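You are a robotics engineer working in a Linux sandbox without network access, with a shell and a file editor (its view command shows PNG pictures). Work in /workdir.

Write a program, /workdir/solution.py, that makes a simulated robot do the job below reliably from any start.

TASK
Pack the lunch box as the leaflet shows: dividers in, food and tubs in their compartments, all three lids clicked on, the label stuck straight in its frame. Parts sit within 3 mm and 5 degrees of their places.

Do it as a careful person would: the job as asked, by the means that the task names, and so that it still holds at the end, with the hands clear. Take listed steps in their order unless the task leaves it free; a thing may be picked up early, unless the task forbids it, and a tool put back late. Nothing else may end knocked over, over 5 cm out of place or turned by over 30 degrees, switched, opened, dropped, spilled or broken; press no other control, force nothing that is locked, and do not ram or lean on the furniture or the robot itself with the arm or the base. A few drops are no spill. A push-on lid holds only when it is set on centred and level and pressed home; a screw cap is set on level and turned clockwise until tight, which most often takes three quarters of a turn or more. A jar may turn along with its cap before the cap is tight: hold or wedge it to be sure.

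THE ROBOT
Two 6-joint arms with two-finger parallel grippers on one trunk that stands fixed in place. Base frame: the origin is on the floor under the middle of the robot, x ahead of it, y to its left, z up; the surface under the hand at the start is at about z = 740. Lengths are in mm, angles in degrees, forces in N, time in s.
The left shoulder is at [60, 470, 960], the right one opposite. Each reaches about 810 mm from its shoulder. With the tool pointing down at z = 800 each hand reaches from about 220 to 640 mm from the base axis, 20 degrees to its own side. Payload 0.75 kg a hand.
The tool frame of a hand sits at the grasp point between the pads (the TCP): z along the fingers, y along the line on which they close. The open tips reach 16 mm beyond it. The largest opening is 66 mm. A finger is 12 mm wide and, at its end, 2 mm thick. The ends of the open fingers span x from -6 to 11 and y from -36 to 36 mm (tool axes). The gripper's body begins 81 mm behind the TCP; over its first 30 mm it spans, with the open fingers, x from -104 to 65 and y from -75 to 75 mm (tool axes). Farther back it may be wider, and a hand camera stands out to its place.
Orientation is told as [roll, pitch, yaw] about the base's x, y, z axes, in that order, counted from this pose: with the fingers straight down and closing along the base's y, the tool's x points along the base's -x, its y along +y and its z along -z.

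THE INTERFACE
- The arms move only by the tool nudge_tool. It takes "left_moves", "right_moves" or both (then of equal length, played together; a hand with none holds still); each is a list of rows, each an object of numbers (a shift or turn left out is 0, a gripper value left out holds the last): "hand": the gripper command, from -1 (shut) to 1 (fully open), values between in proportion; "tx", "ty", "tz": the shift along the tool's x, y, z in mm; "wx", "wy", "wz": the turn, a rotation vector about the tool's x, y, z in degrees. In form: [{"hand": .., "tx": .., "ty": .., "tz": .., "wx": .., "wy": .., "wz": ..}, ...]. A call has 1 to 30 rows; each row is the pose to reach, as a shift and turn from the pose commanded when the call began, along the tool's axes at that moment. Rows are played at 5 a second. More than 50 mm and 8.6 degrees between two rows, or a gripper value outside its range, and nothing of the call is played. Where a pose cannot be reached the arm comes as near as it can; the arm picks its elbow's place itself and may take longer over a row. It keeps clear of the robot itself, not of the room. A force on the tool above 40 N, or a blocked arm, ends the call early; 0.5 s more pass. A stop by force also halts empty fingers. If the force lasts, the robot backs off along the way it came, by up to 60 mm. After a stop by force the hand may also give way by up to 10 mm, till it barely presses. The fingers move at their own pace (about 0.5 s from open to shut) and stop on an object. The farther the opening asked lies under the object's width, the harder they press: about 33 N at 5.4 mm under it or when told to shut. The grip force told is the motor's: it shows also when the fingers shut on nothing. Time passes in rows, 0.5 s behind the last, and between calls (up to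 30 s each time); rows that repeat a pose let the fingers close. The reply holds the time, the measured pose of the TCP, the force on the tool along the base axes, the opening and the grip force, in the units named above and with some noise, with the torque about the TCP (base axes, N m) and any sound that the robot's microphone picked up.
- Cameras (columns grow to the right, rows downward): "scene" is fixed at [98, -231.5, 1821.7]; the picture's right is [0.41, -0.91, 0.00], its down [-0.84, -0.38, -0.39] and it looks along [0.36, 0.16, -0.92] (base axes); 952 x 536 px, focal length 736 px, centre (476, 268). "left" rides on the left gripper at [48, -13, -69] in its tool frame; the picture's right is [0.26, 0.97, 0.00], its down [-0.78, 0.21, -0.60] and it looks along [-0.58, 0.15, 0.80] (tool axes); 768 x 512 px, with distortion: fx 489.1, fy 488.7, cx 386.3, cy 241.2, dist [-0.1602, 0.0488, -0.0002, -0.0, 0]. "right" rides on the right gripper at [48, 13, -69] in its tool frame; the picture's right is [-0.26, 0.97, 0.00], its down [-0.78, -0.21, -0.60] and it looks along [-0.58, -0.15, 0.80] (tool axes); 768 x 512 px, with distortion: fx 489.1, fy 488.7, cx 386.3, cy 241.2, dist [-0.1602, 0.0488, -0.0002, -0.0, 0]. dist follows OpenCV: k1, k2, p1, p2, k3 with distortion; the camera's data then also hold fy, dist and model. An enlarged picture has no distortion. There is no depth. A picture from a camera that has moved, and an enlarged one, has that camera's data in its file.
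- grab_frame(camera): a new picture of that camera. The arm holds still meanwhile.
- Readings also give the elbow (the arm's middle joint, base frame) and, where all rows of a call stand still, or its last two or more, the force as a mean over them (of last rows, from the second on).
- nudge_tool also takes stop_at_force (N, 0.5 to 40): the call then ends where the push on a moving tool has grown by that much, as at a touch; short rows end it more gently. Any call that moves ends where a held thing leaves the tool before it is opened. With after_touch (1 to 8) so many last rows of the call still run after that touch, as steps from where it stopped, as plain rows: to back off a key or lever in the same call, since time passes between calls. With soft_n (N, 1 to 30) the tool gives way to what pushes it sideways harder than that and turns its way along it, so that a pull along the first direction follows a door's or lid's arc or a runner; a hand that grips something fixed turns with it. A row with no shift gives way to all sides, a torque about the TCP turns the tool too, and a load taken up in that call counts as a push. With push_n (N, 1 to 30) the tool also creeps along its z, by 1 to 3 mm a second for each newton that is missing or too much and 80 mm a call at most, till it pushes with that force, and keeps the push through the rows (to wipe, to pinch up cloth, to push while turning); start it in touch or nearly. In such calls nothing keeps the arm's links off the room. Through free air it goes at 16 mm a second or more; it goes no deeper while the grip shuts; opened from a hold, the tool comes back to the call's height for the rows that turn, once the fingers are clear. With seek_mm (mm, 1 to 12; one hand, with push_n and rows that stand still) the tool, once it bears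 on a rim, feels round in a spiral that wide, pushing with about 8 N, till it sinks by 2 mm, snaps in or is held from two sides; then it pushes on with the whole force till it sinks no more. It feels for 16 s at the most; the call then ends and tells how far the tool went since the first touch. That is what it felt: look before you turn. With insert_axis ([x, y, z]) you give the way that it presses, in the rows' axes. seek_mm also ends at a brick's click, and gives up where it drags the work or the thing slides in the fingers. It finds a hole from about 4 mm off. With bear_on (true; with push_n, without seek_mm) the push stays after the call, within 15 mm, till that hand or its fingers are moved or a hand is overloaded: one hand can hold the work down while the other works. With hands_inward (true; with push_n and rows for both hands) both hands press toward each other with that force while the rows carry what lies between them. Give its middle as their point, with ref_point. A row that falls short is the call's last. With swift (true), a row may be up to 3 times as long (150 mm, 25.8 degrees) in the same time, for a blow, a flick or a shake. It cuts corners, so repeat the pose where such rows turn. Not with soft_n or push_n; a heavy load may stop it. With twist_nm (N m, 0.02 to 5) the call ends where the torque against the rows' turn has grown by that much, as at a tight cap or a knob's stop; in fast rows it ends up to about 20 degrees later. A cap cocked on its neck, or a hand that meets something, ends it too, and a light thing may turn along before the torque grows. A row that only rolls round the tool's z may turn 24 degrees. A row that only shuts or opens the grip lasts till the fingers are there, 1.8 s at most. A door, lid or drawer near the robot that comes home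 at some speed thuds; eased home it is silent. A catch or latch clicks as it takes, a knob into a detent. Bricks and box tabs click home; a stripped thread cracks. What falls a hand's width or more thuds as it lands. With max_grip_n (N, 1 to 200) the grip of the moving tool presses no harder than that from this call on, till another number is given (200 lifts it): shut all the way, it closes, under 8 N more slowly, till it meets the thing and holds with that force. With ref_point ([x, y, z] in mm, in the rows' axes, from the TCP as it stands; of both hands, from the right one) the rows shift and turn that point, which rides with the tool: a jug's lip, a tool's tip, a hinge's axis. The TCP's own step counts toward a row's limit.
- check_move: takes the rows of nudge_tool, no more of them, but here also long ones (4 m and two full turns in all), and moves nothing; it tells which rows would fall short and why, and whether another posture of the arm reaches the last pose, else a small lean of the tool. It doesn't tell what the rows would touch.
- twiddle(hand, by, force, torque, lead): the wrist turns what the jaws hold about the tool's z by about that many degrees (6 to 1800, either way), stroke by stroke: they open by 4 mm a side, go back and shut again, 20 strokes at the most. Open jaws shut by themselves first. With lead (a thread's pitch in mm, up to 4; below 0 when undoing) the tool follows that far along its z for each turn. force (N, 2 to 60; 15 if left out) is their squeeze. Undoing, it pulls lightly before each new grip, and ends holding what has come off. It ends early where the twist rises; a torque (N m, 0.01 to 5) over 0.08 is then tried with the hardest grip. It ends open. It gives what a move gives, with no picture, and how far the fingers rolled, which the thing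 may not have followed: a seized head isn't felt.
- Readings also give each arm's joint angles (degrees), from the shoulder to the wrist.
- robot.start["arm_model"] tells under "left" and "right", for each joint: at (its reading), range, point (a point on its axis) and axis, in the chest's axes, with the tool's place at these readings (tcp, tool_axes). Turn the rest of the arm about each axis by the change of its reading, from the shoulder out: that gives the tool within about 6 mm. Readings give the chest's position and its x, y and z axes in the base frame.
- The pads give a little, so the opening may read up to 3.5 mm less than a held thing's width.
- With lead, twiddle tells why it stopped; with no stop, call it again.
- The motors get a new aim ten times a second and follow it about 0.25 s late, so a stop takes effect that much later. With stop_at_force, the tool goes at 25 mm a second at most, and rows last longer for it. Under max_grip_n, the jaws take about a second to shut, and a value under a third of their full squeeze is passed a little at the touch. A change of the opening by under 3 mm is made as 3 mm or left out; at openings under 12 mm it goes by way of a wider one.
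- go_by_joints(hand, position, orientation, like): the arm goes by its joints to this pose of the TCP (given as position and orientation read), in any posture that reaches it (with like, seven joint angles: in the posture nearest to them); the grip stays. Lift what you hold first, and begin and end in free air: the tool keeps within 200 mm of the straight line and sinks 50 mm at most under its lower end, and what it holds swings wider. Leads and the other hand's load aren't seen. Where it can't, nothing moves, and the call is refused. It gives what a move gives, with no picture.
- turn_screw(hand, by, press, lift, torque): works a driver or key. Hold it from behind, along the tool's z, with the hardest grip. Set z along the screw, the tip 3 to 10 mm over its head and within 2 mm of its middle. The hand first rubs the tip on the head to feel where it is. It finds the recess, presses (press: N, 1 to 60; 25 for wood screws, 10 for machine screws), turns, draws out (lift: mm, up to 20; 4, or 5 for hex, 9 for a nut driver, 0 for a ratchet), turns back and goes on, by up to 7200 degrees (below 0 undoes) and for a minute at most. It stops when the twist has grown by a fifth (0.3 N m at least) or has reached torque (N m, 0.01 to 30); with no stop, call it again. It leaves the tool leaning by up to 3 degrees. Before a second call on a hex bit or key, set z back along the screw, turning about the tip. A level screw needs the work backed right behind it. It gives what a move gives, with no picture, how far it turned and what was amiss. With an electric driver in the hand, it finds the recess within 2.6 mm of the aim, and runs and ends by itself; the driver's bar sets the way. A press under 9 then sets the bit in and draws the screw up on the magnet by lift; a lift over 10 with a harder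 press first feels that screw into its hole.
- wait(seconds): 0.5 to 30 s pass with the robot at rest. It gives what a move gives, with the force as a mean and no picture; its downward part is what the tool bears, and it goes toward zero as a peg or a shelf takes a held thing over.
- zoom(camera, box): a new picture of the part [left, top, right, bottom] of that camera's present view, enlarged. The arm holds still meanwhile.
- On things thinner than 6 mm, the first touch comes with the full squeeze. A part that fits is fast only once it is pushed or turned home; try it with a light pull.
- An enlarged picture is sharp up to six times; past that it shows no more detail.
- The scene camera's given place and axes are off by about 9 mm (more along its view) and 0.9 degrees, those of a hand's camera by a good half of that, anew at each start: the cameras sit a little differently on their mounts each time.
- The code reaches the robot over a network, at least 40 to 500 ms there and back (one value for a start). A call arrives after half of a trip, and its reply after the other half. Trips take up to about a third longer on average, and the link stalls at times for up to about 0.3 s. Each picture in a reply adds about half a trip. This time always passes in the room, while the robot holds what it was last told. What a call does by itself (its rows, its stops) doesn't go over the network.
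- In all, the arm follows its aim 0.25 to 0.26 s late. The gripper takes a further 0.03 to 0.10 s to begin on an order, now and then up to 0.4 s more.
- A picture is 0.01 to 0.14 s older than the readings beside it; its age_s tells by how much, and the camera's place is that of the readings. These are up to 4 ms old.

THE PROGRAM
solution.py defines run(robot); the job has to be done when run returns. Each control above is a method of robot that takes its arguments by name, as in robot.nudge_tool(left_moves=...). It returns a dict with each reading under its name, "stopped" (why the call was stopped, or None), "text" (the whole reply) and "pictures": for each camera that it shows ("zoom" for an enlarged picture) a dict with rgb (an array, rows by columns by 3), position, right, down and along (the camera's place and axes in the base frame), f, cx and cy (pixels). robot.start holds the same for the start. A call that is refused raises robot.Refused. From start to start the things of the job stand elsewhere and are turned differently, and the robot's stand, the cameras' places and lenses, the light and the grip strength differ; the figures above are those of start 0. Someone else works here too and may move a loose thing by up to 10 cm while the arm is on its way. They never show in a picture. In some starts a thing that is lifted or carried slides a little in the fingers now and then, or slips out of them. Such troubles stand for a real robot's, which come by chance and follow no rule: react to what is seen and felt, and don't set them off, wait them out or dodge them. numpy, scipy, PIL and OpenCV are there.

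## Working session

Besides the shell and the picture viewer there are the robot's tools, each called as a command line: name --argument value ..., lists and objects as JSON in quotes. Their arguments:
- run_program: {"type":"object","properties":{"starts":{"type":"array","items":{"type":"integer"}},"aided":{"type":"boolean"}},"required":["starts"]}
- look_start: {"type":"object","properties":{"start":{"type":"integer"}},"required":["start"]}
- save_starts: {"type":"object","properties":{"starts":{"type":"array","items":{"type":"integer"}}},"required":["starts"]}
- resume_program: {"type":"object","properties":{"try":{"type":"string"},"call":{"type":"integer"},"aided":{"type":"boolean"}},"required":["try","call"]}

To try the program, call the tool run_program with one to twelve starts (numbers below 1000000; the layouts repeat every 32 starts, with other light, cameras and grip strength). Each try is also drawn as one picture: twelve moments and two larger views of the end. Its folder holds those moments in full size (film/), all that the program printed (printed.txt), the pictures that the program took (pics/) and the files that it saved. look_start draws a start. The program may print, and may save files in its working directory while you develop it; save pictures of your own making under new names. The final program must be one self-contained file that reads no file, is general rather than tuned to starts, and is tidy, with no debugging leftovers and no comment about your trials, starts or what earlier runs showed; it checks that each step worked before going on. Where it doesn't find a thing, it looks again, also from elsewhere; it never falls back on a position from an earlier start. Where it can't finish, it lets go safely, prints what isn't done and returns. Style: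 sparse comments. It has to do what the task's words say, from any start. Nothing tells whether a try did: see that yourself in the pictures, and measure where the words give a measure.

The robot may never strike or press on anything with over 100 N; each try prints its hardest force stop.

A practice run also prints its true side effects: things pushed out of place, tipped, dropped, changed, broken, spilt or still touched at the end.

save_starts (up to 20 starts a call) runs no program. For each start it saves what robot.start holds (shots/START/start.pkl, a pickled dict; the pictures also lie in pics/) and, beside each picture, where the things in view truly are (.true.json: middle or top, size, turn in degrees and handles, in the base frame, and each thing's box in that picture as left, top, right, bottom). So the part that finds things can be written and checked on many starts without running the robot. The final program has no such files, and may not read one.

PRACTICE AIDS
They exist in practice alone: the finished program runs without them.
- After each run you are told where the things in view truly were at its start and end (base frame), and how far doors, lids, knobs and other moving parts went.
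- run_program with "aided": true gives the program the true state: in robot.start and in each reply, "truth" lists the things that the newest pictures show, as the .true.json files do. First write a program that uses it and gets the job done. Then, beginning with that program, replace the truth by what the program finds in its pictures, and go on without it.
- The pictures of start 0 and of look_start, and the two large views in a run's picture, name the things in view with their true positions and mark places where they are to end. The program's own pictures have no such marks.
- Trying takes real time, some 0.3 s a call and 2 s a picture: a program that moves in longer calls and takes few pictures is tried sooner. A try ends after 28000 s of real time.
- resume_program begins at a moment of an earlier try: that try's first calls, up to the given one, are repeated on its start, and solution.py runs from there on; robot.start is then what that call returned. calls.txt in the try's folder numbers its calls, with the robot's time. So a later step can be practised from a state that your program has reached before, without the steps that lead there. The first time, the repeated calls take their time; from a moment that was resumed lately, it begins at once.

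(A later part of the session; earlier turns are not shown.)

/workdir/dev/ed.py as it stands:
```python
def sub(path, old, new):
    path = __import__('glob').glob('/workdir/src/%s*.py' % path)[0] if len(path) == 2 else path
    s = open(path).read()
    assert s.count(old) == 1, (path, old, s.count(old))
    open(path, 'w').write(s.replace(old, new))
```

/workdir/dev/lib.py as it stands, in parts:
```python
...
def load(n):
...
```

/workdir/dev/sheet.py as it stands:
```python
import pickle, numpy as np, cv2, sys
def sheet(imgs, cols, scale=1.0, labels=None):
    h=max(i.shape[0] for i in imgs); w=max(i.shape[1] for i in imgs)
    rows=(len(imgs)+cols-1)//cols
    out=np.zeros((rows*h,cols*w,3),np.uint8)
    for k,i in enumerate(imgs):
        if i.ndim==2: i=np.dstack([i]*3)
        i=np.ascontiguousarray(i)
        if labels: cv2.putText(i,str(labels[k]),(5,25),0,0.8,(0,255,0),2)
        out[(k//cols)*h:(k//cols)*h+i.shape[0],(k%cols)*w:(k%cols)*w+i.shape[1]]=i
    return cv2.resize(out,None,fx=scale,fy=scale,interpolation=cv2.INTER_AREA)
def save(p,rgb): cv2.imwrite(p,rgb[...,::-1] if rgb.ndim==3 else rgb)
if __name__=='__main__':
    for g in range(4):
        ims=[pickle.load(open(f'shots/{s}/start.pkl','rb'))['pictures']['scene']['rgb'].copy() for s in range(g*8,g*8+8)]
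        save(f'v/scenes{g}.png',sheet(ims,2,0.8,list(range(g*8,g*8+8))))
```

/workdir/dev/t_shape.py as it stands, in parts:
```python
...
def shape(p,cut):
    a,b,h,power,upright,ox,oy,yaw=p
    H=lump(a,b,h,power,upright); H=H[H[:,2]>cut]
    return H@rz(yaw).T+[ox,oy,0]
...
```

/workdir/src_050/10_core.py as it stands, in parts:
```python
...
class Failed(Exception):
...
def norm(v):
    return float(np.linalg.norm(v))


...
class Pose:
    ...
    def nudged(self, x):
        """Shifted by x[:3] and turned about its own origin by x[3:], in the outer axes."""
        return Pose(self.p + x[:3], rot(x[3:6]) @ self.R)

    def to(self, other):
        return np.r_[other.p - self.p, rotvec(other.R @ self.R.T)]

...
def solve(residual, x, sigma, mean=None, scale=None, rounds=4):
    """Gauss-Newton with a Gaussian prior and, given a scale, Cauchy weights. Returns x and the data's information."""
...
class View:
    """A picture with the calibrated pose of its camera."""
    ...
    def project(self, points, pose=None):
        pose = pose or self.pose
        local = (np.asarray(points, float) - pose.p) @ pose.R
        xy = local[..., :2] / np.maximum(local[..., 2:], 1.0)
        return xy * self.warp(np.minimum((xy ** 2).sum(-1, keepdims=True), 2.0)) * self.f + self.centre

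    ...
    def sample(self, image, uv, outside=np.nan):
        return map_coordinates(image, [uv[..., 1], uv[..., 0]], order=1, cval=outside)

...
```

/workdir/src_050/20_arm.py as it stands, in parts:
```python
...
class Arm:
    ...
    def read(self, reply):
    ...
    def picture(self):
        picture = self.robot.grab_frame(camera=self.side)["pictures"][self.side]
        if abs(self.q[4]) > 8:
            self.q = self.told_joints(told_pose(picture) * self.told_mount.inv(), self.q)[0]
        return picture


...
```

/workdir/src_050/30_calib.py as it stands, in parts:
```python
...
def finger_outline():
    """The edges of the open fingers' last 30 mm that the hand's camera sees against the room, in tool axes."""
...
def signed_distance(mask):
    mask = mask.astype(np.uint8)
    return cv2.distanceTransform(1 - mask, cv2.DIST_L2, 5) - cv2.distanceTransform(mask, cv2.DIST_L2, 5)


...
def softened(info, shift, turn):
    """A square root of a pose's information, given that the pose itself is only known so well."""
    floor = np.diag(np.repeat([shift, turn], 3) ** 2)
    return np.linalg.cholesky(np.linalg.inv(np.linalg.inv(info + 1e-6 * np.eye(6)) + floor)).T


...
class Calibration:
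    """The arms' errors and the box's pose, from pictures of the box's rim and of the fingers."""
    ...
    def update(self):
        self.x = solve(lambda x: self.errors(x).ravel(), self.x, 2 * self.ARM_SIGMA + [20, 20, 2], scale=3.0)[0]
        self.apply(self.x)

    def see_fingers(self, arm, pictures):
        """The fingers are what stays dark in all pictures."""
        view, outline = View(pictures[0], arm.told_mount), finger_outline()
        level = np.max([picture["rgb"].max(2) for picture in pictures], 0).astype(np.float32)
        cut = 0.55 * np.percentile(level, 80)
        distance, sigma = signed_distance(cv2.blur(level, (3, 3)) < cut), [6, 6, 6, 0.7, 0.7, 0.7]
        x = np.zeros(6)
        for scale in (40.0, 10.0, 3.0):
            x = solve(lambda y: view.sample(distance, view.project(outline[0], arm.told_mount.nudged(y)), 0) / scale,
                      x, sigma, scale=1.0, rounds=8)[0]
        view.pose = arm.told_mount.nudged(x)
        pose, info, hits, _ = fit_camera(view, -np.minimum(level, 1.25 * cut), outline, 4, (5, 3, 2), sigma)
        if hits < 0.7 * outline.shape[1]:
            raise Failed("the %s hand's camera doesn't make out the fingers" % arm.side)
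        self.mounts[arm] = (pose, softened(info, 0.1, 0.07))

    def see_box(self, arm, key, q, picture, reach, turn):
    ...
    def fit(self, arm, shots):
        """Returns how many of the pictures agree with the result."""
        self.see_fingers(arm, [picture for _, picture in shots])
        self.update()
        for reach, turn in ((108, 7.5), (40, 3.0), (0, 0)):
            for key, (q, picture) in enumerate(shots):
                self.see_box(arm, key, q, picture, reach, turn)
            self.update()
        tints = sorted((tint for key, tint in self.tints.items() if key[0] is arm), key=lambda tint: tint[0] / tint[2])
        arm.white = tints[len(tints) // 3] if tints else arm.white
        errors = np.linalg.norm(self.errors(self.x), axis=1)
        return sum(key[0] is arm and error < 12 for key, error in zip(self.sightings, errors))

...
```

View /workdir/v/a.png

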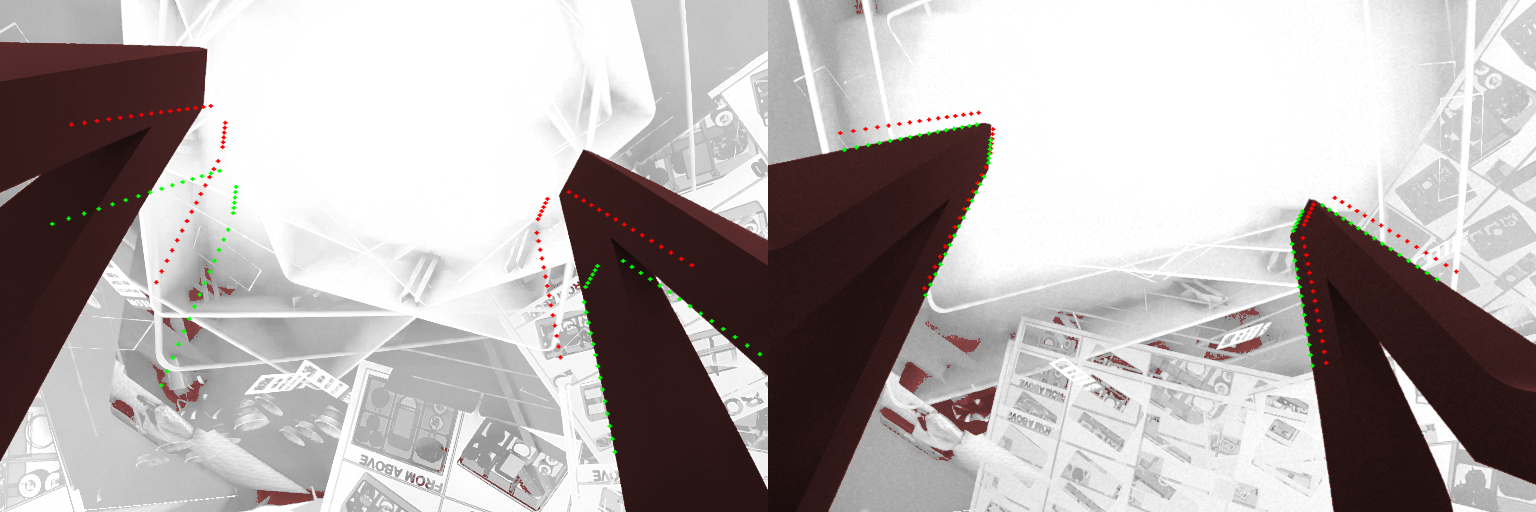

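```bash
cd /workdir && cp -r src src_054 && cat > /tmp/e.py <<'E'
exec(open('dev/ed.py').read())
sub('30','''        """The fingers are what stays dark in all pictures."""
        view, outline = View(pictures[0], arm.told_mount), finger_outline()
        level = np.max([picture["rgb"].max(2) for picture in pictures], 0).astype(np.float32)
        cut = 0.55 * np.percentile(level, 80)
        distance, sigma = signed_distance(cv2.blur(level, (3, 3)) < cut), [6, 6, 6, 0.7, 0.7, 0.7]
        x = np.zeros(6)
        for scale in (40.0, 10.0, 3.0):
            x = solve(lambda y: view.sample(distance, view.project(outline[0], arm.told_mount.nudged(y)), 0) / scale,
                      x, sigma, scale=1.0, rounds=8)[0]
        view.pose = arm.told_mount.nudged(x)
        pose, info, hits, _ = fit_camera(view, -np.minimum(level, 1.25 * cut), outline, 4, (5, 3, 2), sigma)
        if hits < 0.7 * outline.shape[1]:
            raise Failed("the %s hand's camera doesn't make out the fingers" % arm.side)
        self.mounts[arm] = (pose, softened(info, 0.1, 0.07))
''','''        """The fingers are what is large and stays dark in all pictures. Returns whether they are made out."""
        view, outline = View(pictures[0], arm.told_mount), finger_outline()
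        level = np.max([picture["rgb"].max(2) for picture in pictures], 0).astype(np.float32)
        cut, sigma = 0.55 * np.percentile(level, 80), [6, 6, 6, 0.7, 0.7, 0.7]
        _, labels, sizes, _ = cv2.connectedComponentsWithStats(np.uint8(cv2.blur(level, (3, 3)) < cut))
        distance, fits = signed_distance((labels > 0) & (sizes[labels, cv2.CC_STAT_AREA] > 5000)), []
        for shift in itertools.product((0, -12, 12), repeat=3):
            x = np.r_[shift, 0, 0, 0]
            for scale in (10.0, 3.0):
                x = solve(lambda y: view.sample(distance, view.project(outline[0], arm.told_mount.nudged(y)), 0) / scale,
                          x, sigma, scale=1.0, rounds=8)[0]
            view.pose = arm.told_mount.nudged(x)
            fits.append(fit_camera(view, -np.minimum(level, 1.25 * cut), outline, 4, (5, 3, 2), sigma))
            if fits[-1][2] > 0.9 * outline.shape[1]:
                break
        pose, info, hits, _ = max(fits, key=lambda fit: fit[2])
        self.mounts[arm] = (pose, softened(info, 0.1, 0.07))
        return hits > 0.7 * outline.shape[1]
''')
sub('30','''        self.see_fingers(arm, [picture for _, picture in shots])
        self.update()
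''','''        if not self.see_fingers(arm, [picture for _, picture in shots]):
            return 0
        self.update()
''')
E
python3 /tmp/e.py && cat > t_fing4.py <<'E'
exec(open('/workdir/dev/lib.py').read())
import time
out=pickle.load(open('/tmp/fing.pkl','rb'))
_fc=fit_camera; N=[]
def fit_camera(*a):
    r=_fc(*a); N.append(r[2]); return r
class A: pass
for d,side,p,R,pic,lv in out:
    a=A(); a.told_mount=Pose(p,R); c=Calibration([],None); N.clear(); t=time.time()
    ok=c.see_fingers(a,[dict(pic,rgb=np.dstack([lv]*3))]); x=a.told_mount.to(c.mounts[a][0])
    if len(N)>1 or norm(x[:3])>11: print(d,side,ok,N,x,round(time.time()-t,2))
    # with an extra error of the mount
    for k in range(3):
        a.told_mount=c.mounts[a][0].nudged(np.random.randn(6)*[8,8,10,.8,.8,.8]); c2=Calibration([],None); N.clear()
        ok=c2.see_fingers(a,[dict(pic,rgb=np.dstack([lv]*3))]); e=c.mounts[a][0].to(c2.mounts[a][0])
        if not ok or norm(e[:3])>2 or len(N)>6: print('   extra',ok,N,c.mounts[a][0].to(a.told_mount),e)
E
python3 t_fing4.py
```

```text
runs/054_start41 right True [67] [-4.23 -3.06 13.88 -0.19 -0.35  0.47] 0.05
runs/054_start40 right True [70] [  3.65   1.04 -11.18   0.09  -0.56   0.35] 0.04
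runs/054_start40 left True [69] [-12.03   1.9    7.18   0.06  -0.08  -0.64] 0.04
   extra True [25, 25, 25, 25, 25, 24, 25, 68] [ -9.73 -10.04   5.44   0.9    0.61   0.91] [-0.01  0.02 -0.01  0.01  0.01  0.01]
runs/054_start34 left True [70] [  2.99   1.78 -11.97  -0.66   0.03  -0.65] 0.04
   extra True [30, 34, 29, 51, 48, 34, 70] [  3.42 -12.09  16.38  -0.43  -1.16   0.23] [ 0.02 -0.05  0.03 -0.02 -0.02 -0.02]
   extra True [29, 29, 29, 17, 30, 17, 29, 29, 29, 70] [14.53  0.79 17.4   0.59 -0.8   0.69] [ 0.04  0.15 -0.01  0.07 -0.02  0.04]
runs/051_start10 left True [68] [-6.46  7.17  7.1  -0.22 -0.64 -0.53] 0.04
runs/047_start12 left True [70] [-6.05 -0.74 11.19 -0.06 -0.21 -0.71] 0.04
   extra True [12, 12, 12, 12, 12, 13, 12, 70] [  7.28 -23.83  12.22   0.72   0.08   1.01] [ 0.01  0.06 -0.01  0.03 -0.    0.02]
runs/043_start6 right True [70] [  7.24   3.13 -10.44   0.56  -0.29   0.05] 0.04
   extra True [28, 28, 28, 28, 28, 28, 70] [-23.28   4.69  21.74   0.51   0.14  -0.16] [-0.02 -0.08  0.02 -0.04  0.01 -0.02]
runs/042_start2 left True [68] [-3.71 -5.29 13.66  0.03 -0.31 -0.87] 0.04
   extra True [26, 26, 26, 26, 26, 26, 28, 28, 26, 28, 70] [ 4.04  7.61 28.61 -1.1  -0.13 -1.05] [-0.05 -0.19  0.05 -0.09  0.01 -0.06]
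```

```bash
cd /workdir && cat src/40_things.py src/50_plan.py
```

```text
# ---------------------------------------------------------------- things

FLOOR = 4.0
TRAY = np.array([144.0, 84.5, 12.0])
HANDLES = (-78, 78)
LYING = np.array([6.0, 6.0, 0.01, 0.01, 0.01, 8.0])


def block(xs, ys, zs):
    return np.array(list(itertools.product(xs, ys, zs)), float)


def turned(*rings):
    return np.vstack([circle(radius, z, 48)[0] for radius, z in rings])


def lump(a, b, height, power, upright):
    """A superellipsoid."""
    ring = circle(1, 0, 48)[0]
    ring = ring / (np.abs(ring) ** power).sum(1, keepdims=True) ** (1 / power) * [a, b, 0]
    return np.vstack([ring * (1 - abs(t) ** upright) ** (1 / upright) + UP * (1 + t) * height / 2
                      for t in np.sin(np.linspace(-1.45, 1.45, 13))])


def silhouette(hull, eye, step):
    """The outline of a convex body, seen from a place."""
    middle = hull.mean(0)
    rays = unit(hull - eye)
    sight = unit(rays.mean(0))
    side = unit(np.cross(sight, [0.3, 0.9, 0.1]))
    flat = rays @ np.array([side, np.cross(sight, side)]).T * (norm(middle - eye) / np.maximum(rays @ sight, 0.1))[:, None]
    order = cv2.convexHull(np.float32(flat), returnPoints=False).ravel()
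    order = np.r_[order, order[0]]
    way = np.r_[0, np.cumsum(np.linalg.norm(np.diff(flat[order], axis=0), axis=1))]
    marks = np.arange(step / 2, way[-1], step)
    points = np.column_stack([np.interp(marks, way, hull[order, k]) for k in range(3)])
    along = unit(np.diff(hull[order], axis=0))[np.searchsorted(way, marks) - 1]
    outward = unit(np.cross(along, points - eye))
    outward *= np.sign(((points - middle) * outward).sum(1))[:, None]
    return np.stack([points, outward, np.cross(unit(points - eye), outward)])


class Kind:
    """A convex shape that stands on its origin and is gripped across its y.

    colour: red against the table's brightness, green over red and blue over red, then how far each of these and its
    mottling may stray. channels: the mix of colours in which it
    is brighter than its ground, by at least contrast. marks: edges to use in place of its silhouette. rough: how far
    its true outline strays, in mm. width: the opening that the fingers read on it.
    """

    def __init__(self, name, hull, colour=None, channels=(0, 0, -1), contrast=0.2, marks=None, rough=1.0,
                 round=False, squeeze=200.0, hold=14.0, width=2.0):
        self.name, self.hull, self.colour, self.channels, self.contrast = name, hull, colour, channels, contrast
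        self.marks, self.rough, self.round, self.squeeze, self.hold = marks, rough, round, squeeze, hold
        self.half, self.height = np.ptp(hull[:, :2], axis=0) / 2, hull[:, 2].max()
        self.corner = 0.0 if len(hull) == 8 else self.half[1] * (1.0 if round else 0.6)
        self.level = self.height / 2 if marks is None else marks[0, 0, 2]
        self.boxed, self.width = self, width

    def outline(self, pose, eye):
        """In the thing's own axes."""
        if self.marks is not None:
            return self.marks
        return silhouette(self.hull, pose.inv()(eye), 1.0 + self.half[0] / 60)

    def image(self, rgb, brightness):
        return rgb @ np.float32(self.channels) / np.float32(brightness * self.contrast)

    def traced(self, view, pose):
        """The pose nearby at which the outline lies on the picture's edges, or None."""
        pose, fitting, visible = fit_pose(self, pose, [view], reach=2.5)
        dbg("      traced", self.name, pose.p, "%.1f fit %.2f vis %.2f like %.2f" % (pose.yaw, fitting, visible, self.likeness(view, pose)), truth_of("", pose.p))
        needed = 0.8 if self is LABEL else 0.3 + 0.3 / self.rough ** 2
        return pose if fitting > needed and visible > 0.2 else None

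    def likeness(self, view, pose):
        """How well the colour at a pose suits this kind, from 0 to 1."""
        ring = circle(1, 0, 16)[0] * np.r_[self.half, 0]
        points = pose(np.vstack([ring * part for part in (0.5, 0.6, 0.7)]) + UP * 0.85 * self.height)
        uv = view.project(points[view.shows(points)])
        if self.colour is None or len(uv) < 8:
            return float(self.colour is None)
        colours = np.array([view.sample(view.rgb[..., k], uv) for k in range(3)]) + 3
        r, g, b = np.median(colours, 1)
        mottle = np.divide(*np.percentile(colours.sum(0), (85, 15)))
        miss = np.log(np.array([r / view.brightness, g / r, b / r, mottle]) / (*self.colour[0], 1)) / self.colour[1]
        return float(np.exp(-0.5 * miss @ miss))


class Divider(Kind):
    """Known by its bright top face and its ends."""

    def __init__(self, name, length):
        a = length / 2
        super().__init__(name, block((-a, a), (-1.5, 1.5), (0, 40)), ((0.6, 0.39, 0.23), (0.6, 0.35, 0.6, 9)), (1, -1, 0),
                         0.1, rectangle(a, 1.5, 40, 0.7, 2.5), hold=28)

    def outline(self, pose, eye):
        sides = silhouette(self.hull, pose.inv()(eye), 1.5)
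        return joined([self.marks, sides[:, (np.abs(sides[0, :, 0]) > self.half[0] - 0.01) & (sides[0, :, 2] > 5)]])

    def slid(self, view, pose, reach):
        """Its long edges fit anywhere along it. Returns the shift at which its ends fit too, how well, and the gain."""
        fits = [fit_pose(self, pose * Pose([x, 0, 0]), [view], [2, 1.5, 0.01, 0.01, 0.01, 0.7], 2.5)
                for x in sorted(range(-reach, reach + 1, 4), key=abs)]
        best, fitting, _ = max(fits, key=lambda fit: fit[1] - 0.002 * norm(fit[0].p - pose.p))
        return Pose([pose.inv()(best.p)[0], 0, 0]), fitting, fitting - fits[0][1]

    def traced(self, view, pose):
        pose = super().traced(view, pose)
        return pose and super().traced(view, pose * self.slid(view, pose, 24)[0])


class Crumbed(Kind):
    """Known by how vivid it is, which its shadow doesn't change."""

    def image(self, rgb, brightness):
        return vividness(rgb, 2, brightness) / 0.25

    def foot(self, view, pose):
        """Where a round one's foot points if it has tumbled, else None. The foot alone is free of crumbs."""
        middle, scale = pose(UP * self.height / 2), view.pixels_per_mm(pose.p)
        body = np.float32(cv2.erode(np.uint8(self.image(view.rgb, view.brightness) > 1.6) * ~view.hidden, np.ones((5, 5))))

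        def blurred(image, mm):
            return cv2.GaussianBlur(image * body, (0, 0), mm * scale) / (cv2.GaussianBlur(body, (0, 0), mm * scale) + 1e-3)

        level = np.log(view.rgb[..., :2].sum(2) + 20)
        grain = blurred(np.abs(blurred(level, 0.25) - blurred(level, 0.6)), 1.2)
        ways = unit(np.array([heading(137.5 * k) * np.sqrt(1 - z * z) + UP * z for k, z in enumerate(np.linspace(-1, 1, 1500))]))
        facing = ways @ unit(view.pose.p - middle)
        uv = view.project(middle + self.half[0] * ways)
        shown = (facing > 0.1) & (view.sample(body, uv, 0) > 0.99)
        if shown.sum() < 150:
            return None
        grain = view.sample(grain, uv[shown])
        smooth = np.clip(2 - 5 * grain / np.percentile(grain, 90), -1, 1) * facing[shown] ** 0.5
        scores = (ways @ ways[shown].T > 0.55) @ smooth / shown.sum()
        dbg("      foot", ways[scores.argmax()], "%.3f" % scores.max(), shown.sum())
        return ways[scores.argmax()] if scores.max() > 0.008 else None


class Glazed(Kind):
    """Known from above by its upper half, since the lower one mirrors the ground."""

    def outline(self, pose, eye):
        eye = pose.inv()(eye)
        return silhouette(self.hull[self.hull[:, 2] > 0.51 * self.height * (unit(eye)[2] > 0.82)], eye, 1.5)


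class ClearLid(Kind):
    """Its edges are bright or dark by what they mirror, so only their direction counts."""

    def outline(self, pose, eye):
        return joined([self.marks, silhouette(self.hull * 0.965, pose.inv()(eye), 1.5)])

    def traced(self, view, pose):
        down, across = np.gradient(cv2.GaussianBlur(self.image(view.rgb, view.brightness), (0, 0), 1.5))
        lines = np.dstack([down ** 2 - across ** 2, -2 * down * across]) / (down ** 2 + across ** 2 + 0.015)[..., None]
        lines = cv2.GaussianBlur(lines, (0, 0), 1.2) * ~view.hidden[..., None]
        points, _, along = placed(pose, self.outline(pose, view.pose.p))
        u, v = unit(view.project(points + along) - view.project(points)).T
        steps = np.arange(-12, 12.1, 0.75)
        shifts = block(steps, steps, range(-3, 4))
        met = cv2.remap(lines, np.float32(view.project(points + shifts[:, None])), None, cv2.INTER_LINEAR)
        scores = (met * np.column_stack([u * u - v * v, 2 * u * v])).sum(2).mean(1)
        shift = shifts[scores.argmax()]
        dbg("      traced", shift, "%.2f of %.2f" % (scores.max(), view.shows(points + shift).mean()))
        return pose.shifted(shift * [1, 1, 0]) if scores.max() > 0.48 * max(0.4, view.shows(points + shift).mean()) else None


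class Lidded(Kind):
    """A clear lid over the box, known by being cooler in colour than all round it."""

    def __init__(self, name, hull, hold):
        super().__init__(name, hull, rough=1.3, round=True, squeeze=12.0, hold=hold, width=55.2)
        self.level = self.height - 5.5

    def outline(self, pose, eye):
        return silhouette(self.hull[self.hull[:, 2] >= self.height - 11] * [0.96, 0.96, 1], pose.inv()(eye), 1.5)

    def image(self, rgb, brightness):
        return -vividness(rgb, 2, brightness) / 0.05


class Band(Kind):
    """The label's red band, without its lettering."""

    def image(self, rgb, brightness):
        return cv2.morphologyEx(vividness(rgb, 1, brightness), cv2.MORPH_CLOSE, np.ones((9, 9))).clip(0.15) / 0.25


def vividness(rgb, channel, brightness):
    return (rgb[..., 0] - rgb[..., channel]) / (rgb[..., 0] + rgb[..., channel] + np.float32(0.1 * brightness))


LONG = Divider("long divider", 239)
SHORT = Divider("short divider", 170)
CROQUETTE = Crumbed("croquette", lump(34, 26.2, 28.5, 2.5, 2.8) + [0.6, -1.1, 0], ((1.11, 0.57, 0.19), (0.4, 0.25, 0.6, 2)),
                    rough=3, squeeze=4.0, width=43.2)
RIB = Glazed("rib", lump(31.1, 19.4, 29, 4.7, 3.9) + [0.2, 0.2, 0], ((0.44, 0.53, 0.49), (0.5, 0.4, 0.5, 3)),
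             rough=2, squeeze=4.0, width=36.0)
BITE = Crumbed("chicken bite", lump(17.9, 17.9, 27, 2, 2.7), ((0.82, 0.48, 0.21), (0.4, 0.25, 0.6, 2)),
               rough=3, round=True, squeeze=4.0, width=31.8)
ROLL = Kind("rice roll", turned((18.5, 0), (18.5, 22)), ((1.38, 1, 1), (0.3, 0.1, 0.12, 1.5)), (0, 0, 1),
            marks=circle(17.7, 22, 80), round=True, squeeze=4.0, hold=15, width=32.5)
RADISH = Kind("radish tub", turned((22, 0), (25, 30)), ((1.45, 1.05, 0.94), (0.3, 0.1, 0.2, 0.3)), (0, 1, -1), 0.08,
              circle(24.8, 30, 100), round=True, squeeze=8.0, hold=22, width=47.5)
SAUCE = Kind("sauce tub", RADISH.hull, ((0.64, 0.36, 0.28), (0.5, 0.35, 0.5, 1)), (1, -0.5, -0.5), 0.1,
             RADISH.marks, round=True, squeeze=8.0, hold=22, width=47.5)
TUB_LID = ClearLid("tub lid", turned((29, 0), (29, 11)), ((1.03, 1, 1), (0.25, 0.06, 0.08, 0.2)), (0.33, 0.34, 0.33), 0.03,
                   circle(25.7, 10.5, 100), rough=1.3, round=True, squeeze=12.0, hold=7, width=55.2)
TUB_LID.boxed = Lidded("tub lid", TUB_LID.hull, TUB_LID.hold)
CAPPED_TUB = Lidded("closed tub", turned((22, 0), (29, 24), (29, 35)), 31)
BIG_LID = Kind("big lid", block((-127, 127), (-92.5, 92.5), (0, 12)), None, (0, 0.3, 0.7), 0.12, frame_marks(32.3, 42.3, 12),
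               hold=22.5, width=13.1)
LABEL = Kind("label", block((-25, 25), (-35, 35), (0, 0.2)), ((1.43, 1, 1), (0.35, 0.12, 0.15, 9)), (1, 0, 0),
             marks=rectangle(25, 35, 0, 1.5, 1.5))
BAND = Band("band", block((-25, 25), (-8.55, 8.55), (0, 0.2)), marks=rectangle(25, 8.55, 0, 1, 1))
CLOSED_BOX = Kind("box", block((-127, 127), (-92.5, 92.5), (0, 53.5)), None, BIG_LID.channels, BIG_LID.contrast,
                  frame_marks(32.3, 42.3, 53.5))
LUNCH_BOX = Kind("box", block((-123, 123), (-88.5, 88.5), (0, 50)), None, (0.33, 0.34, 0.33), 0.12, RIM_LINE)


class Thing:
    """Its place is in the box's axes; so is its seat, once it lies in the box."""

    def __init__(self, kind, x=0.0, y=0.0, z=FLOOR, yaw=0.0):
        self.kind, self.place = kind, standing(x, y, z, yaw)
        self.box = self.seat = self.last = self.foot = None
        self.tries = self.placings = self.dips = self.falls = self.limit = 0

    @property
    def pose(self):
        return self.box.pose * self.seat if self.box else self.seat

    @property
    def slotted(self):
        return bool(self.box) and isinstance(self.kind, Divider)

    @property
    def look(self):
        return self.kind.boxed if self.box else self.kind

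    def put(self, pose, box=None):
        self.box, self.seat = box, box.pose.inv() * pose if box else pose

    def lose(self, where=None):
        self.last = self.pose if where is None else Pose(where, (self.pose or self.last).R)
        self.put(None)

    def miss(self):
        """How far it lies from its place, in mm and in degrees."""
        if not self.box:
            return np.inf, np.inf
        shift, turn = norm((self.seat.p - self.place.p)[:2]), abs(wrap(self.seat.yaw - self.place.yaw, 180))
        if self.foot is not None:
            return shift, 90
        return (0, 0) if self.slotted and shift < 2.8 and turn < 1 else (shift, turn * (not self.kind.round))


def search(view, kind, centre, half, floor, yaw=0.0, turn=90.0, expected=False):
    """Likely poses of a thing that stands within a rectangle of the table, each with a score of at most 1.

    Where the thing is expected, its colour counts for less and nearness to the middle for a little.
    """
    step, found, eye = 1.5, [], view.pose.p
    half = np.broadcast_to(half, 2)
    counts = np.ceil(half / 90).astype(int)
    tile = half / counts
    reach = int(norm(kind.half) / step) + 16
    yaws = [0] if kind.round else yaw + np.linspace(-turn, turn, 2 * int(turn * kind.half.max() / kind.rough / 130) + 3)
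    image = kind.image(view.rgb, view.brightness)
    # Squaring a direction makes it the same as its opposite.
    power = 2 if isinstance(kind, ClearLid) else 1
    for index in itertools.product(*map(range, counts)):
        middle = np.r_[centre[:2] - half + (2 * np.array(index) + 1) * tile, floor + kind.level]
        top, seen, grid = view.flat(image, middle[:2], tile + reach * step, middle[2], step)
        seen = np.float32(cv2.erode(seen.view(np.uint8), np.ones((3, 3))))
        if not seen.any():
            continue
        blur = max(0.8, 0.6 * kind.rough)
        slope = np.dstack(np.gradient(cv2.GaussianBlur(top, (0, 0), blur))) @ np.complex64([1, 1j])
        slope = (slope / (np.abs(slope) + 0.2 / blur)) ** power * seen
        best, best_yaw = np.zeros(top.shape), np.zeros(top.shape)
        for angle in yaws:
            pose = standing(*middle[:2], floor, angle)
            outline = placed(pose, kind.outline(pose, eye))
            points, beside, ahead = (eye + (p - eye) * (middle[2] - eye[2]) / (p[:, 2:] - eye[2])
                                     for p in (outline[0], outline[0] + outline[1], outline[0] + outline[2]))
            outward = np.cross(unit(ahead - points), UP)
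            inward = (outward @ [1, 1j, 0] * np.sign(((points - beside) * outward).sum(1))) ** power
            ends = np.abs(outline[1] @ pose.R[:, 0]) > 0.5
            weight = (1 + ends * len(ends) / max(1, ends.sum()) * isinstance(kind, Divider))
            kernel = np.zeros((3, 2 * reach + 1, 2 * reach + 1), np.float32)
            cells = tuple(np.clip(np.round((points - middle)[:, :2] / step).astype(int) + reach, 0, 2 * reach).T)
            for layer, values in zip(kernel, (inward.real, inward.imag, 1)):
                np.add.at(layer, cells, values * weight / weight.sum())
            score = cv2.filter2D(slope.real.copy(), -1, kernel[0]) + cv2.filter2D(slope.imag.copy(), -1, kernel[1])
            score /= np.sqrt(np.maximum(cv2.filter2D(seen, -1, kernel[2]), 0.2))
            best_yaw[score > best] = angle
            best = np.maximum(best, score)
        best -= 0.05 * expected * (((grid - middle)[..., :2] / tile) ** 2).sum(-1)
        peaks = (best == cv2.dilate(best, np.ones((7, 7)))) & (best > 0.15)
        for i, j in np.argwhere(peaks[reach:-reach, reach:-reach]) + reach:
            pose = standing(*grid[i, j, :2], floor, best_yaw[i, j])
            found.append((best[i, j] * max(0.35 * expected, kind.likeness(view, pose)) ** 0.5, pose))
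    return sorted(found, key=lambda entry: -entry[0])


def fit_pose(kind, pose, views, sigma=LYING, reach=5.0, pivot=None):
    """Lays a thing's outline on the pictures; sigma is in the axes of the pivot, or else the thing's own.

    Returns the pose, the share of the outline in sight that lies on an edge, and the share in sight.
    """
    pivot = pivot or pose
    rest = pivot.inv() * pose

    def moved(x):
        return pivot * Pose(x[:3], rot(x[3:6])) * rest

    def grown(outline, x):
        return placed(moved(x), np.stack([outline[0] + x[6] * outline[1], outline[1], outline[2]]))

    scale = max(view.pixels_per_mm(pose.p) for view in views)
    images = [cv2.GaussianBlur(kind.image(view.rgb, view.brightness), (0, 0), max(0.5, 0.2 * kind.rough * scale))
              for view in views]
    sigma = np.r_[sigma[:3], np.multiply(sigma[3:], 0.001 if kind.round else 1), 0.1 * kind.rough]
    x, least = np.zeros(7), 0.3 / max(1.0, 0.25 * kind.rough * scale)
    for mm in (reach, max(reach / 2, kind.rough), kind.rough, kind.rough):
        outlines = [kind.outline(moved(x), view.pose.p) for view in views]
        parts = [(view, image, least, lambda y, outline=outline: grown(outline, y))
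                 for view, image, outline in zip(views, images, outlines)]
        x, _, hits, in_sight = fit_edges(parts, sigma, [max(2.0, round(mm * scale))], x, max(0.6, 0.6 * (kind.rough - 1) * scale))
    dbg('      fit', kind.name, x, hits, in_sight) if globals().get('VERBOSE') else 0
    return moved(x), hits / max(in_sight, 10), in_sight / sum(outline.shape[1] for outline in outlines)


# ---------------------------------------------------------------- room and grasps

PAD = np.array([3.0, 0.0, 11.0])
HAND_BODY = [((-32, 28), (-75, 75), (-105, -81)), ((-45, 40), (-45, 45), (-215, -105)), ((38, 62), (-25, 25), (-84, -60)),
             ((-104, -45), (-24, 24), (-135, -97))]


def finger(gap, side, depths):
    return np.vstack([block(np.linspace(-1.45 - 0.35 * t, 8.47 + 0.2 * t, 4),
                            side * (gap / 2 + np.array([0.094 * t, 1.5 + 0.44 * min(t, 58)])), [16 - t]) for t in depths])


@functools.lru_cache(64)
def hand_points(gap):
    """Points on the hand's surface, in tool axes."""
    depths = np.r_[0:48:1.5, 48:98:7]
    body = [block(*(np.linspace(a, b, int((b - a) / 25) + 2) for a, b in part)) for part in HAND_BODY]
    return np.vstack([finger(gap, 1, depths), finger(gap, -1, depths)] + body)


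def arm_parts(arm, q):
    """The arm as convex bodies."""
    tool, q = arm.forward(q), q + arm.offset
    elbow = arm.shoulder + arm.upper * (rz(arm.sense * q[0]) @ ry(q[1] + arm.crook))[:, 2]
    cube = block(*[(-38, 38)] * 3)
    return ([tool(finger(arm.width, side, np.arange(0, 98, 4))) for side in (1, -1)]
            + [tool(np.vstack([block((-15, 0, 21), side * (arm.width / 2 + np.array([0.08 * (16 - z), 16, 31])), [z])
                               for z in (-30, -55, -81)])) for side in (1, -1)]
            + [tool(block(*part)) for part in HAND_BODY]
            + [np.vstack([elbow + cube, end + cube]) for end in (arm.shoulder, tool([0, 0, -arm.hand]))])


class Solid:
    """A block that stands on the origin of its pose; corner rounds its upright edges and bevel its level ones."""

    def __init__(self, pose, a, b, height, corner=0.0, bevel=0.0):
        self.pose, self.half = pose * Pose([0, 0, height / 2]), np.array([a, b, height / 2])
        self.corner, self.bevel = corner, bevel

    def distance(self, points):
        d = np.abs((points - self.pose.p) @ self.pose.R) - self.half + [self.corner, self.corner, self.bevel]
        out = np.maximum(d, 0)
        flat = np.hypot(out[..., 0], out[..., 1]) + np.minimum(d[..., :2].max(-1), 0) - self.corner + self.bevel
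        return np.hypot(np.maximum(flat, 0), out[..., 2]) + np.minimum(np.maximum(flat, d[..., 2]), 0) - self.bevel

    def corners(self):
        return self.pose(block(*[(-h, h) for h in self.half]))


PLATFORM = Solid(standing(-124, 0, 0), 300, 650, 862)


def solid_of(kind, pose):
    return Solid(pose, *kind.half, kind.height, kind.corner, 11.0 * (kind.rough > 1.5))


def walls(pose, a, b, height, thickness):
    return ([Solid(pose * Pose([s * (a - thickness / 2), 0, 0]), thickness / 2, b, height) for s in (1, -1)]
            + [Solid(pose * Pose([0, s * (b - thickness / 2), 0]), a, thickness / 2, height) for s in (1, -1)])


def clearance(poses, points, solids, most=30.0):
    """For each pose, how near its points come to any of the solids."""
    cloud = np.array([pose(points) for pose in poses])
    least = np.full(len(poses), most)
    for solid in solids:
        extent = np.abs(solid.pose.R) @ solid.half + most
        low = cloud[..., 2].min(0) < solid.pose.p[2] + extent[2]
        if low.any():
            near = (np.abs(cloud[:, low, :2] - solid.pose.p[:2]) < extent[:2]).all(-1).any(1)
            least[near] = np.minimum(least[near], solid.distance(cloud[near][:, low]).min(1))
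    return least


@functools.lru_cache(None)
def grasps(kind):
    """Tool poses in the thing's axes, each as (cost, on taking it, once it hangs in the fingers)."""
    spots, rolls, pitches = [(0, 0, 0, 0), (1.5, 0, 3, 0), (4, 0, 5.5, 0)], [0], range(-40, 41, 10)
    upright = kind in (LONG, SHORT)
    if kind in (TUB_LID, CAPPED_TUB, RADISH, SAUCE):
        spots, pitches = spots[:1 if kind.rough > 1 else 3], [*pitches, -35, 35, -45, 45]
    elif upright:
        spots = [(abs(x) / 25, x, 0, 0) for x in ((0, -40, 40) if kind is LONG else (-24, 24))]
        rolls, pitches = [0, -4, 4, -8, 8, -13, 13, -18, 18, -24, 24, -30, 30], range(-30, 31, 10)
    elif kind is BIG_LID:
        spots, pitches = [(0, x, 0, 90) for x in HANDLES], range(-30, 31, 10)
    elif kind.rough > 1.5:
        rolls, pitches = [0, -12, 12, -20, 20, -23, 23] if kind.round else [0, -6, 6], [*pitches, -5, 5]
    options = []
    for (cost, x, z, yaw), pitch, roll in itertools.product(spots, pitches, rolls):
        if abs(roll) * z > 100:
            continue
        rise = abs(roll) / (5 if upright else 9) + min(abs(pitch) / 14, 2.1) * (kind is TUB_LID)
        taking = standing(x, 0, kind.hold + z + rise, yaw) * Pose(R=rx(roll) @ ry(pitch) @ DOWNWARD) * Pose(-PAD)
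        hanging = standing(x, 0, kind.hold) * Pose(R=ry(pitch) @ DOWNWARD) * Pose(-PAD) if upright else taking
        cost += (pitch / 15) ** 2 + abs(pitch) / 20 + abs(roll) * (1 if upright else (1 + z) / 8)
        options.append((cost, taking, hanging))
    return sorted(options, key=lambda entry: entry[0])


def turns(kind, pose):
    return [pose * Pose(R=rz(angle)) for angle in range(0, 360, 15 if kind.round else 180)]


def reach_cost(arm, tool, rise):
    """What speaks against a posture, and its joint angles; None where the tool can't be there and rise from it."""
    span = max(norm(tool.up(z)([0, 0, -arm.hand]) - arm.shoulder) for z in (0, rise))
    spare = arm.upper + arm.fore - span
    q = arm.joints(tool, None, 4, np.array([8, 1, 8, 8, 8, 8])) if 4 < spare < 385 else None
    if q is None or q[4] < 10:
        return None
    stretch = max(0, 14 - spare) ** 2 / 8 + max(0, 30 - spare) ** 2 / 120 + max(0, 70 - spare) / 25
    return stretch + max(0, 16 - q[4]) / 4 + (q[5] / 140) ** 4 + (q[3] / 60) ** 2, q


def stances(arm, poses, grasp, points, solids, soft):
    """The poses of a thing at which this grasp is possible, as (cost, pose, joint angles)."""
    options = [(pose, reach_cost(arm, pose * grasp, TABLE + 65 - pose.p[2])) for pose in poses]
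    options = [(pose, *found) for pose, found in options if found]
    if not options:
        return []
    tools = [pose * grasp for pose, _, _ in options]
    room, far = clearance(tools, points, solids, 8.0), clearance(tools, points, soft, 15.0)
    return [(cost + 0.5 * max(0, 5 - r) ** 2 + (15 - f) / 10, pose, q)
            for (pose, cost, q), r, f in zip(options, room, far) if r > -0.7]


class Plan:
    """One arm takes a thing and sets it down at the pose end. The tool's poses are in the thing's axes."""

    def __init__(self, cost, arm, taking, hanging, end, gap):
        self.cost, self.arm, self.taking, self.hanging, self.end, self.gap = cost, arm, taking, hanging, end, gap


def grip_width(kind):
    """The opening at which the fingers touch a thing."""
    return 14.0 if kind is BIG_LID else min(2 * kind.half[1], kind.width + 3.5 - (kind.rough > 1.5))


def best_plan(arms, kind, start, end, solids, soft, margins=(7, 4.5), dislike=None):
    """The cheapest way to bring a thing from start to end; margins are the fingers' play on each side as they take it."""
    best, narrow = None, hand_points(min(OPENING, grip_width(kind) + 2))
    near = norm(start.p - end.p) < 15
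    for (cost, taking, hanging), arm in itertools.product(grasps(kind), arms):
        if best and cost > best.cost:
            break
        ends = [entry for entry in stances(arm, turns(kind, end), hanging, narrow, solids, soft)
                if not best or cost + entry[0] < best.cost]
        lean = 180 - hanging.tilt
        for extra, margin in enumerate(margins if ends else ()):
            gap = min(OPENING, grip_width(kind) + 2 * margin)
            low = max(0, 3.2 - taking(hand_points(gap))[:, 2].min())
            starts = stances(arm, turns(kind, start), taking, np.vstack([hand_points(gap), narrow]), solids, soft)
            for (a, first, p), (b, last, q) in itertools.product(starts, ends):
                total = cost + 1.5 * extra + 2 * low ** 2 + a + b + abs(p[5] - q[5]) / 120 * (1 + lean / 8)
                total += (dislike(arm, q) if dislike else 0) + 4 * (near and abs(p[5] - q[5]) > 12)
                if not best or total < best.cost:
                    turn = start.inv() * first
                    total += 3 * (kind in (CROQUETTE, RIB) and abs(wrap(last.yaw - turn.yaw - end.yaw)) > 90)
                    if not best or total < best.cost:
                        best = Plan(total, arm, turn * taking, turn * hanging, last * turn.inv(), gap)
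            if starts and not low and min(entry[0] for entry in starts) < 1.5:
                break
    return best


def rolling_plan(arms, kind, start, foot, solids, soft):
    """Rolls a round thing on its spot until its foot points down, or as far that way as a hand can."""
    best, gap = None, grip_width(kind) + 16
    points = np.vstack([hand_points(gap), hand_points(grip_width(kind))])
    starts = [standing(*start.p, bearing(foot) + turn) for turn in (0, -15, 15)]

    def options(arm, flip, poses, sense, height):
        for pitch in (0, 15, 25, 33, 40, 46, 52):
            grasp = Pose(UP * height, ry(sense * pitch) @ rz(flip) @ DOWNWARD) * Pose(-PAD)
            if grasp(points[points[:, 2] < -30])[:, 2].min() > 16:
                yield from ((*entry, grasp) for entry in stances(arm, poses, grasp, points, solids, soft))

    def lean(way):
        return np.degrees(np.arccos(np.clip(-way[2], -1, 1)))

    for arm, flip in itertools.product(arms, (0, 180)):
        for (a, first, p, taking), (b, last, q, hanging) in itertools.product(
                options(arm, flip, starts, -1, kind.hold), options(arm, flip, turns(kind, start), 1, kind.half[0])):
            rest = lean((last * hanging).R @ (first * taking).R.T @ foot)
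            cost = a + b + np.abs(p - q).max() / 60 + rest / 2
            if rest < max(28, lean(foot) - 60) and (not best or cost < best.cost):
                turn = start.inv() * first
                best = Plan(cost, arm, turn * taking, turn * hanging, last * turn.inv(), gap)
    return best
```

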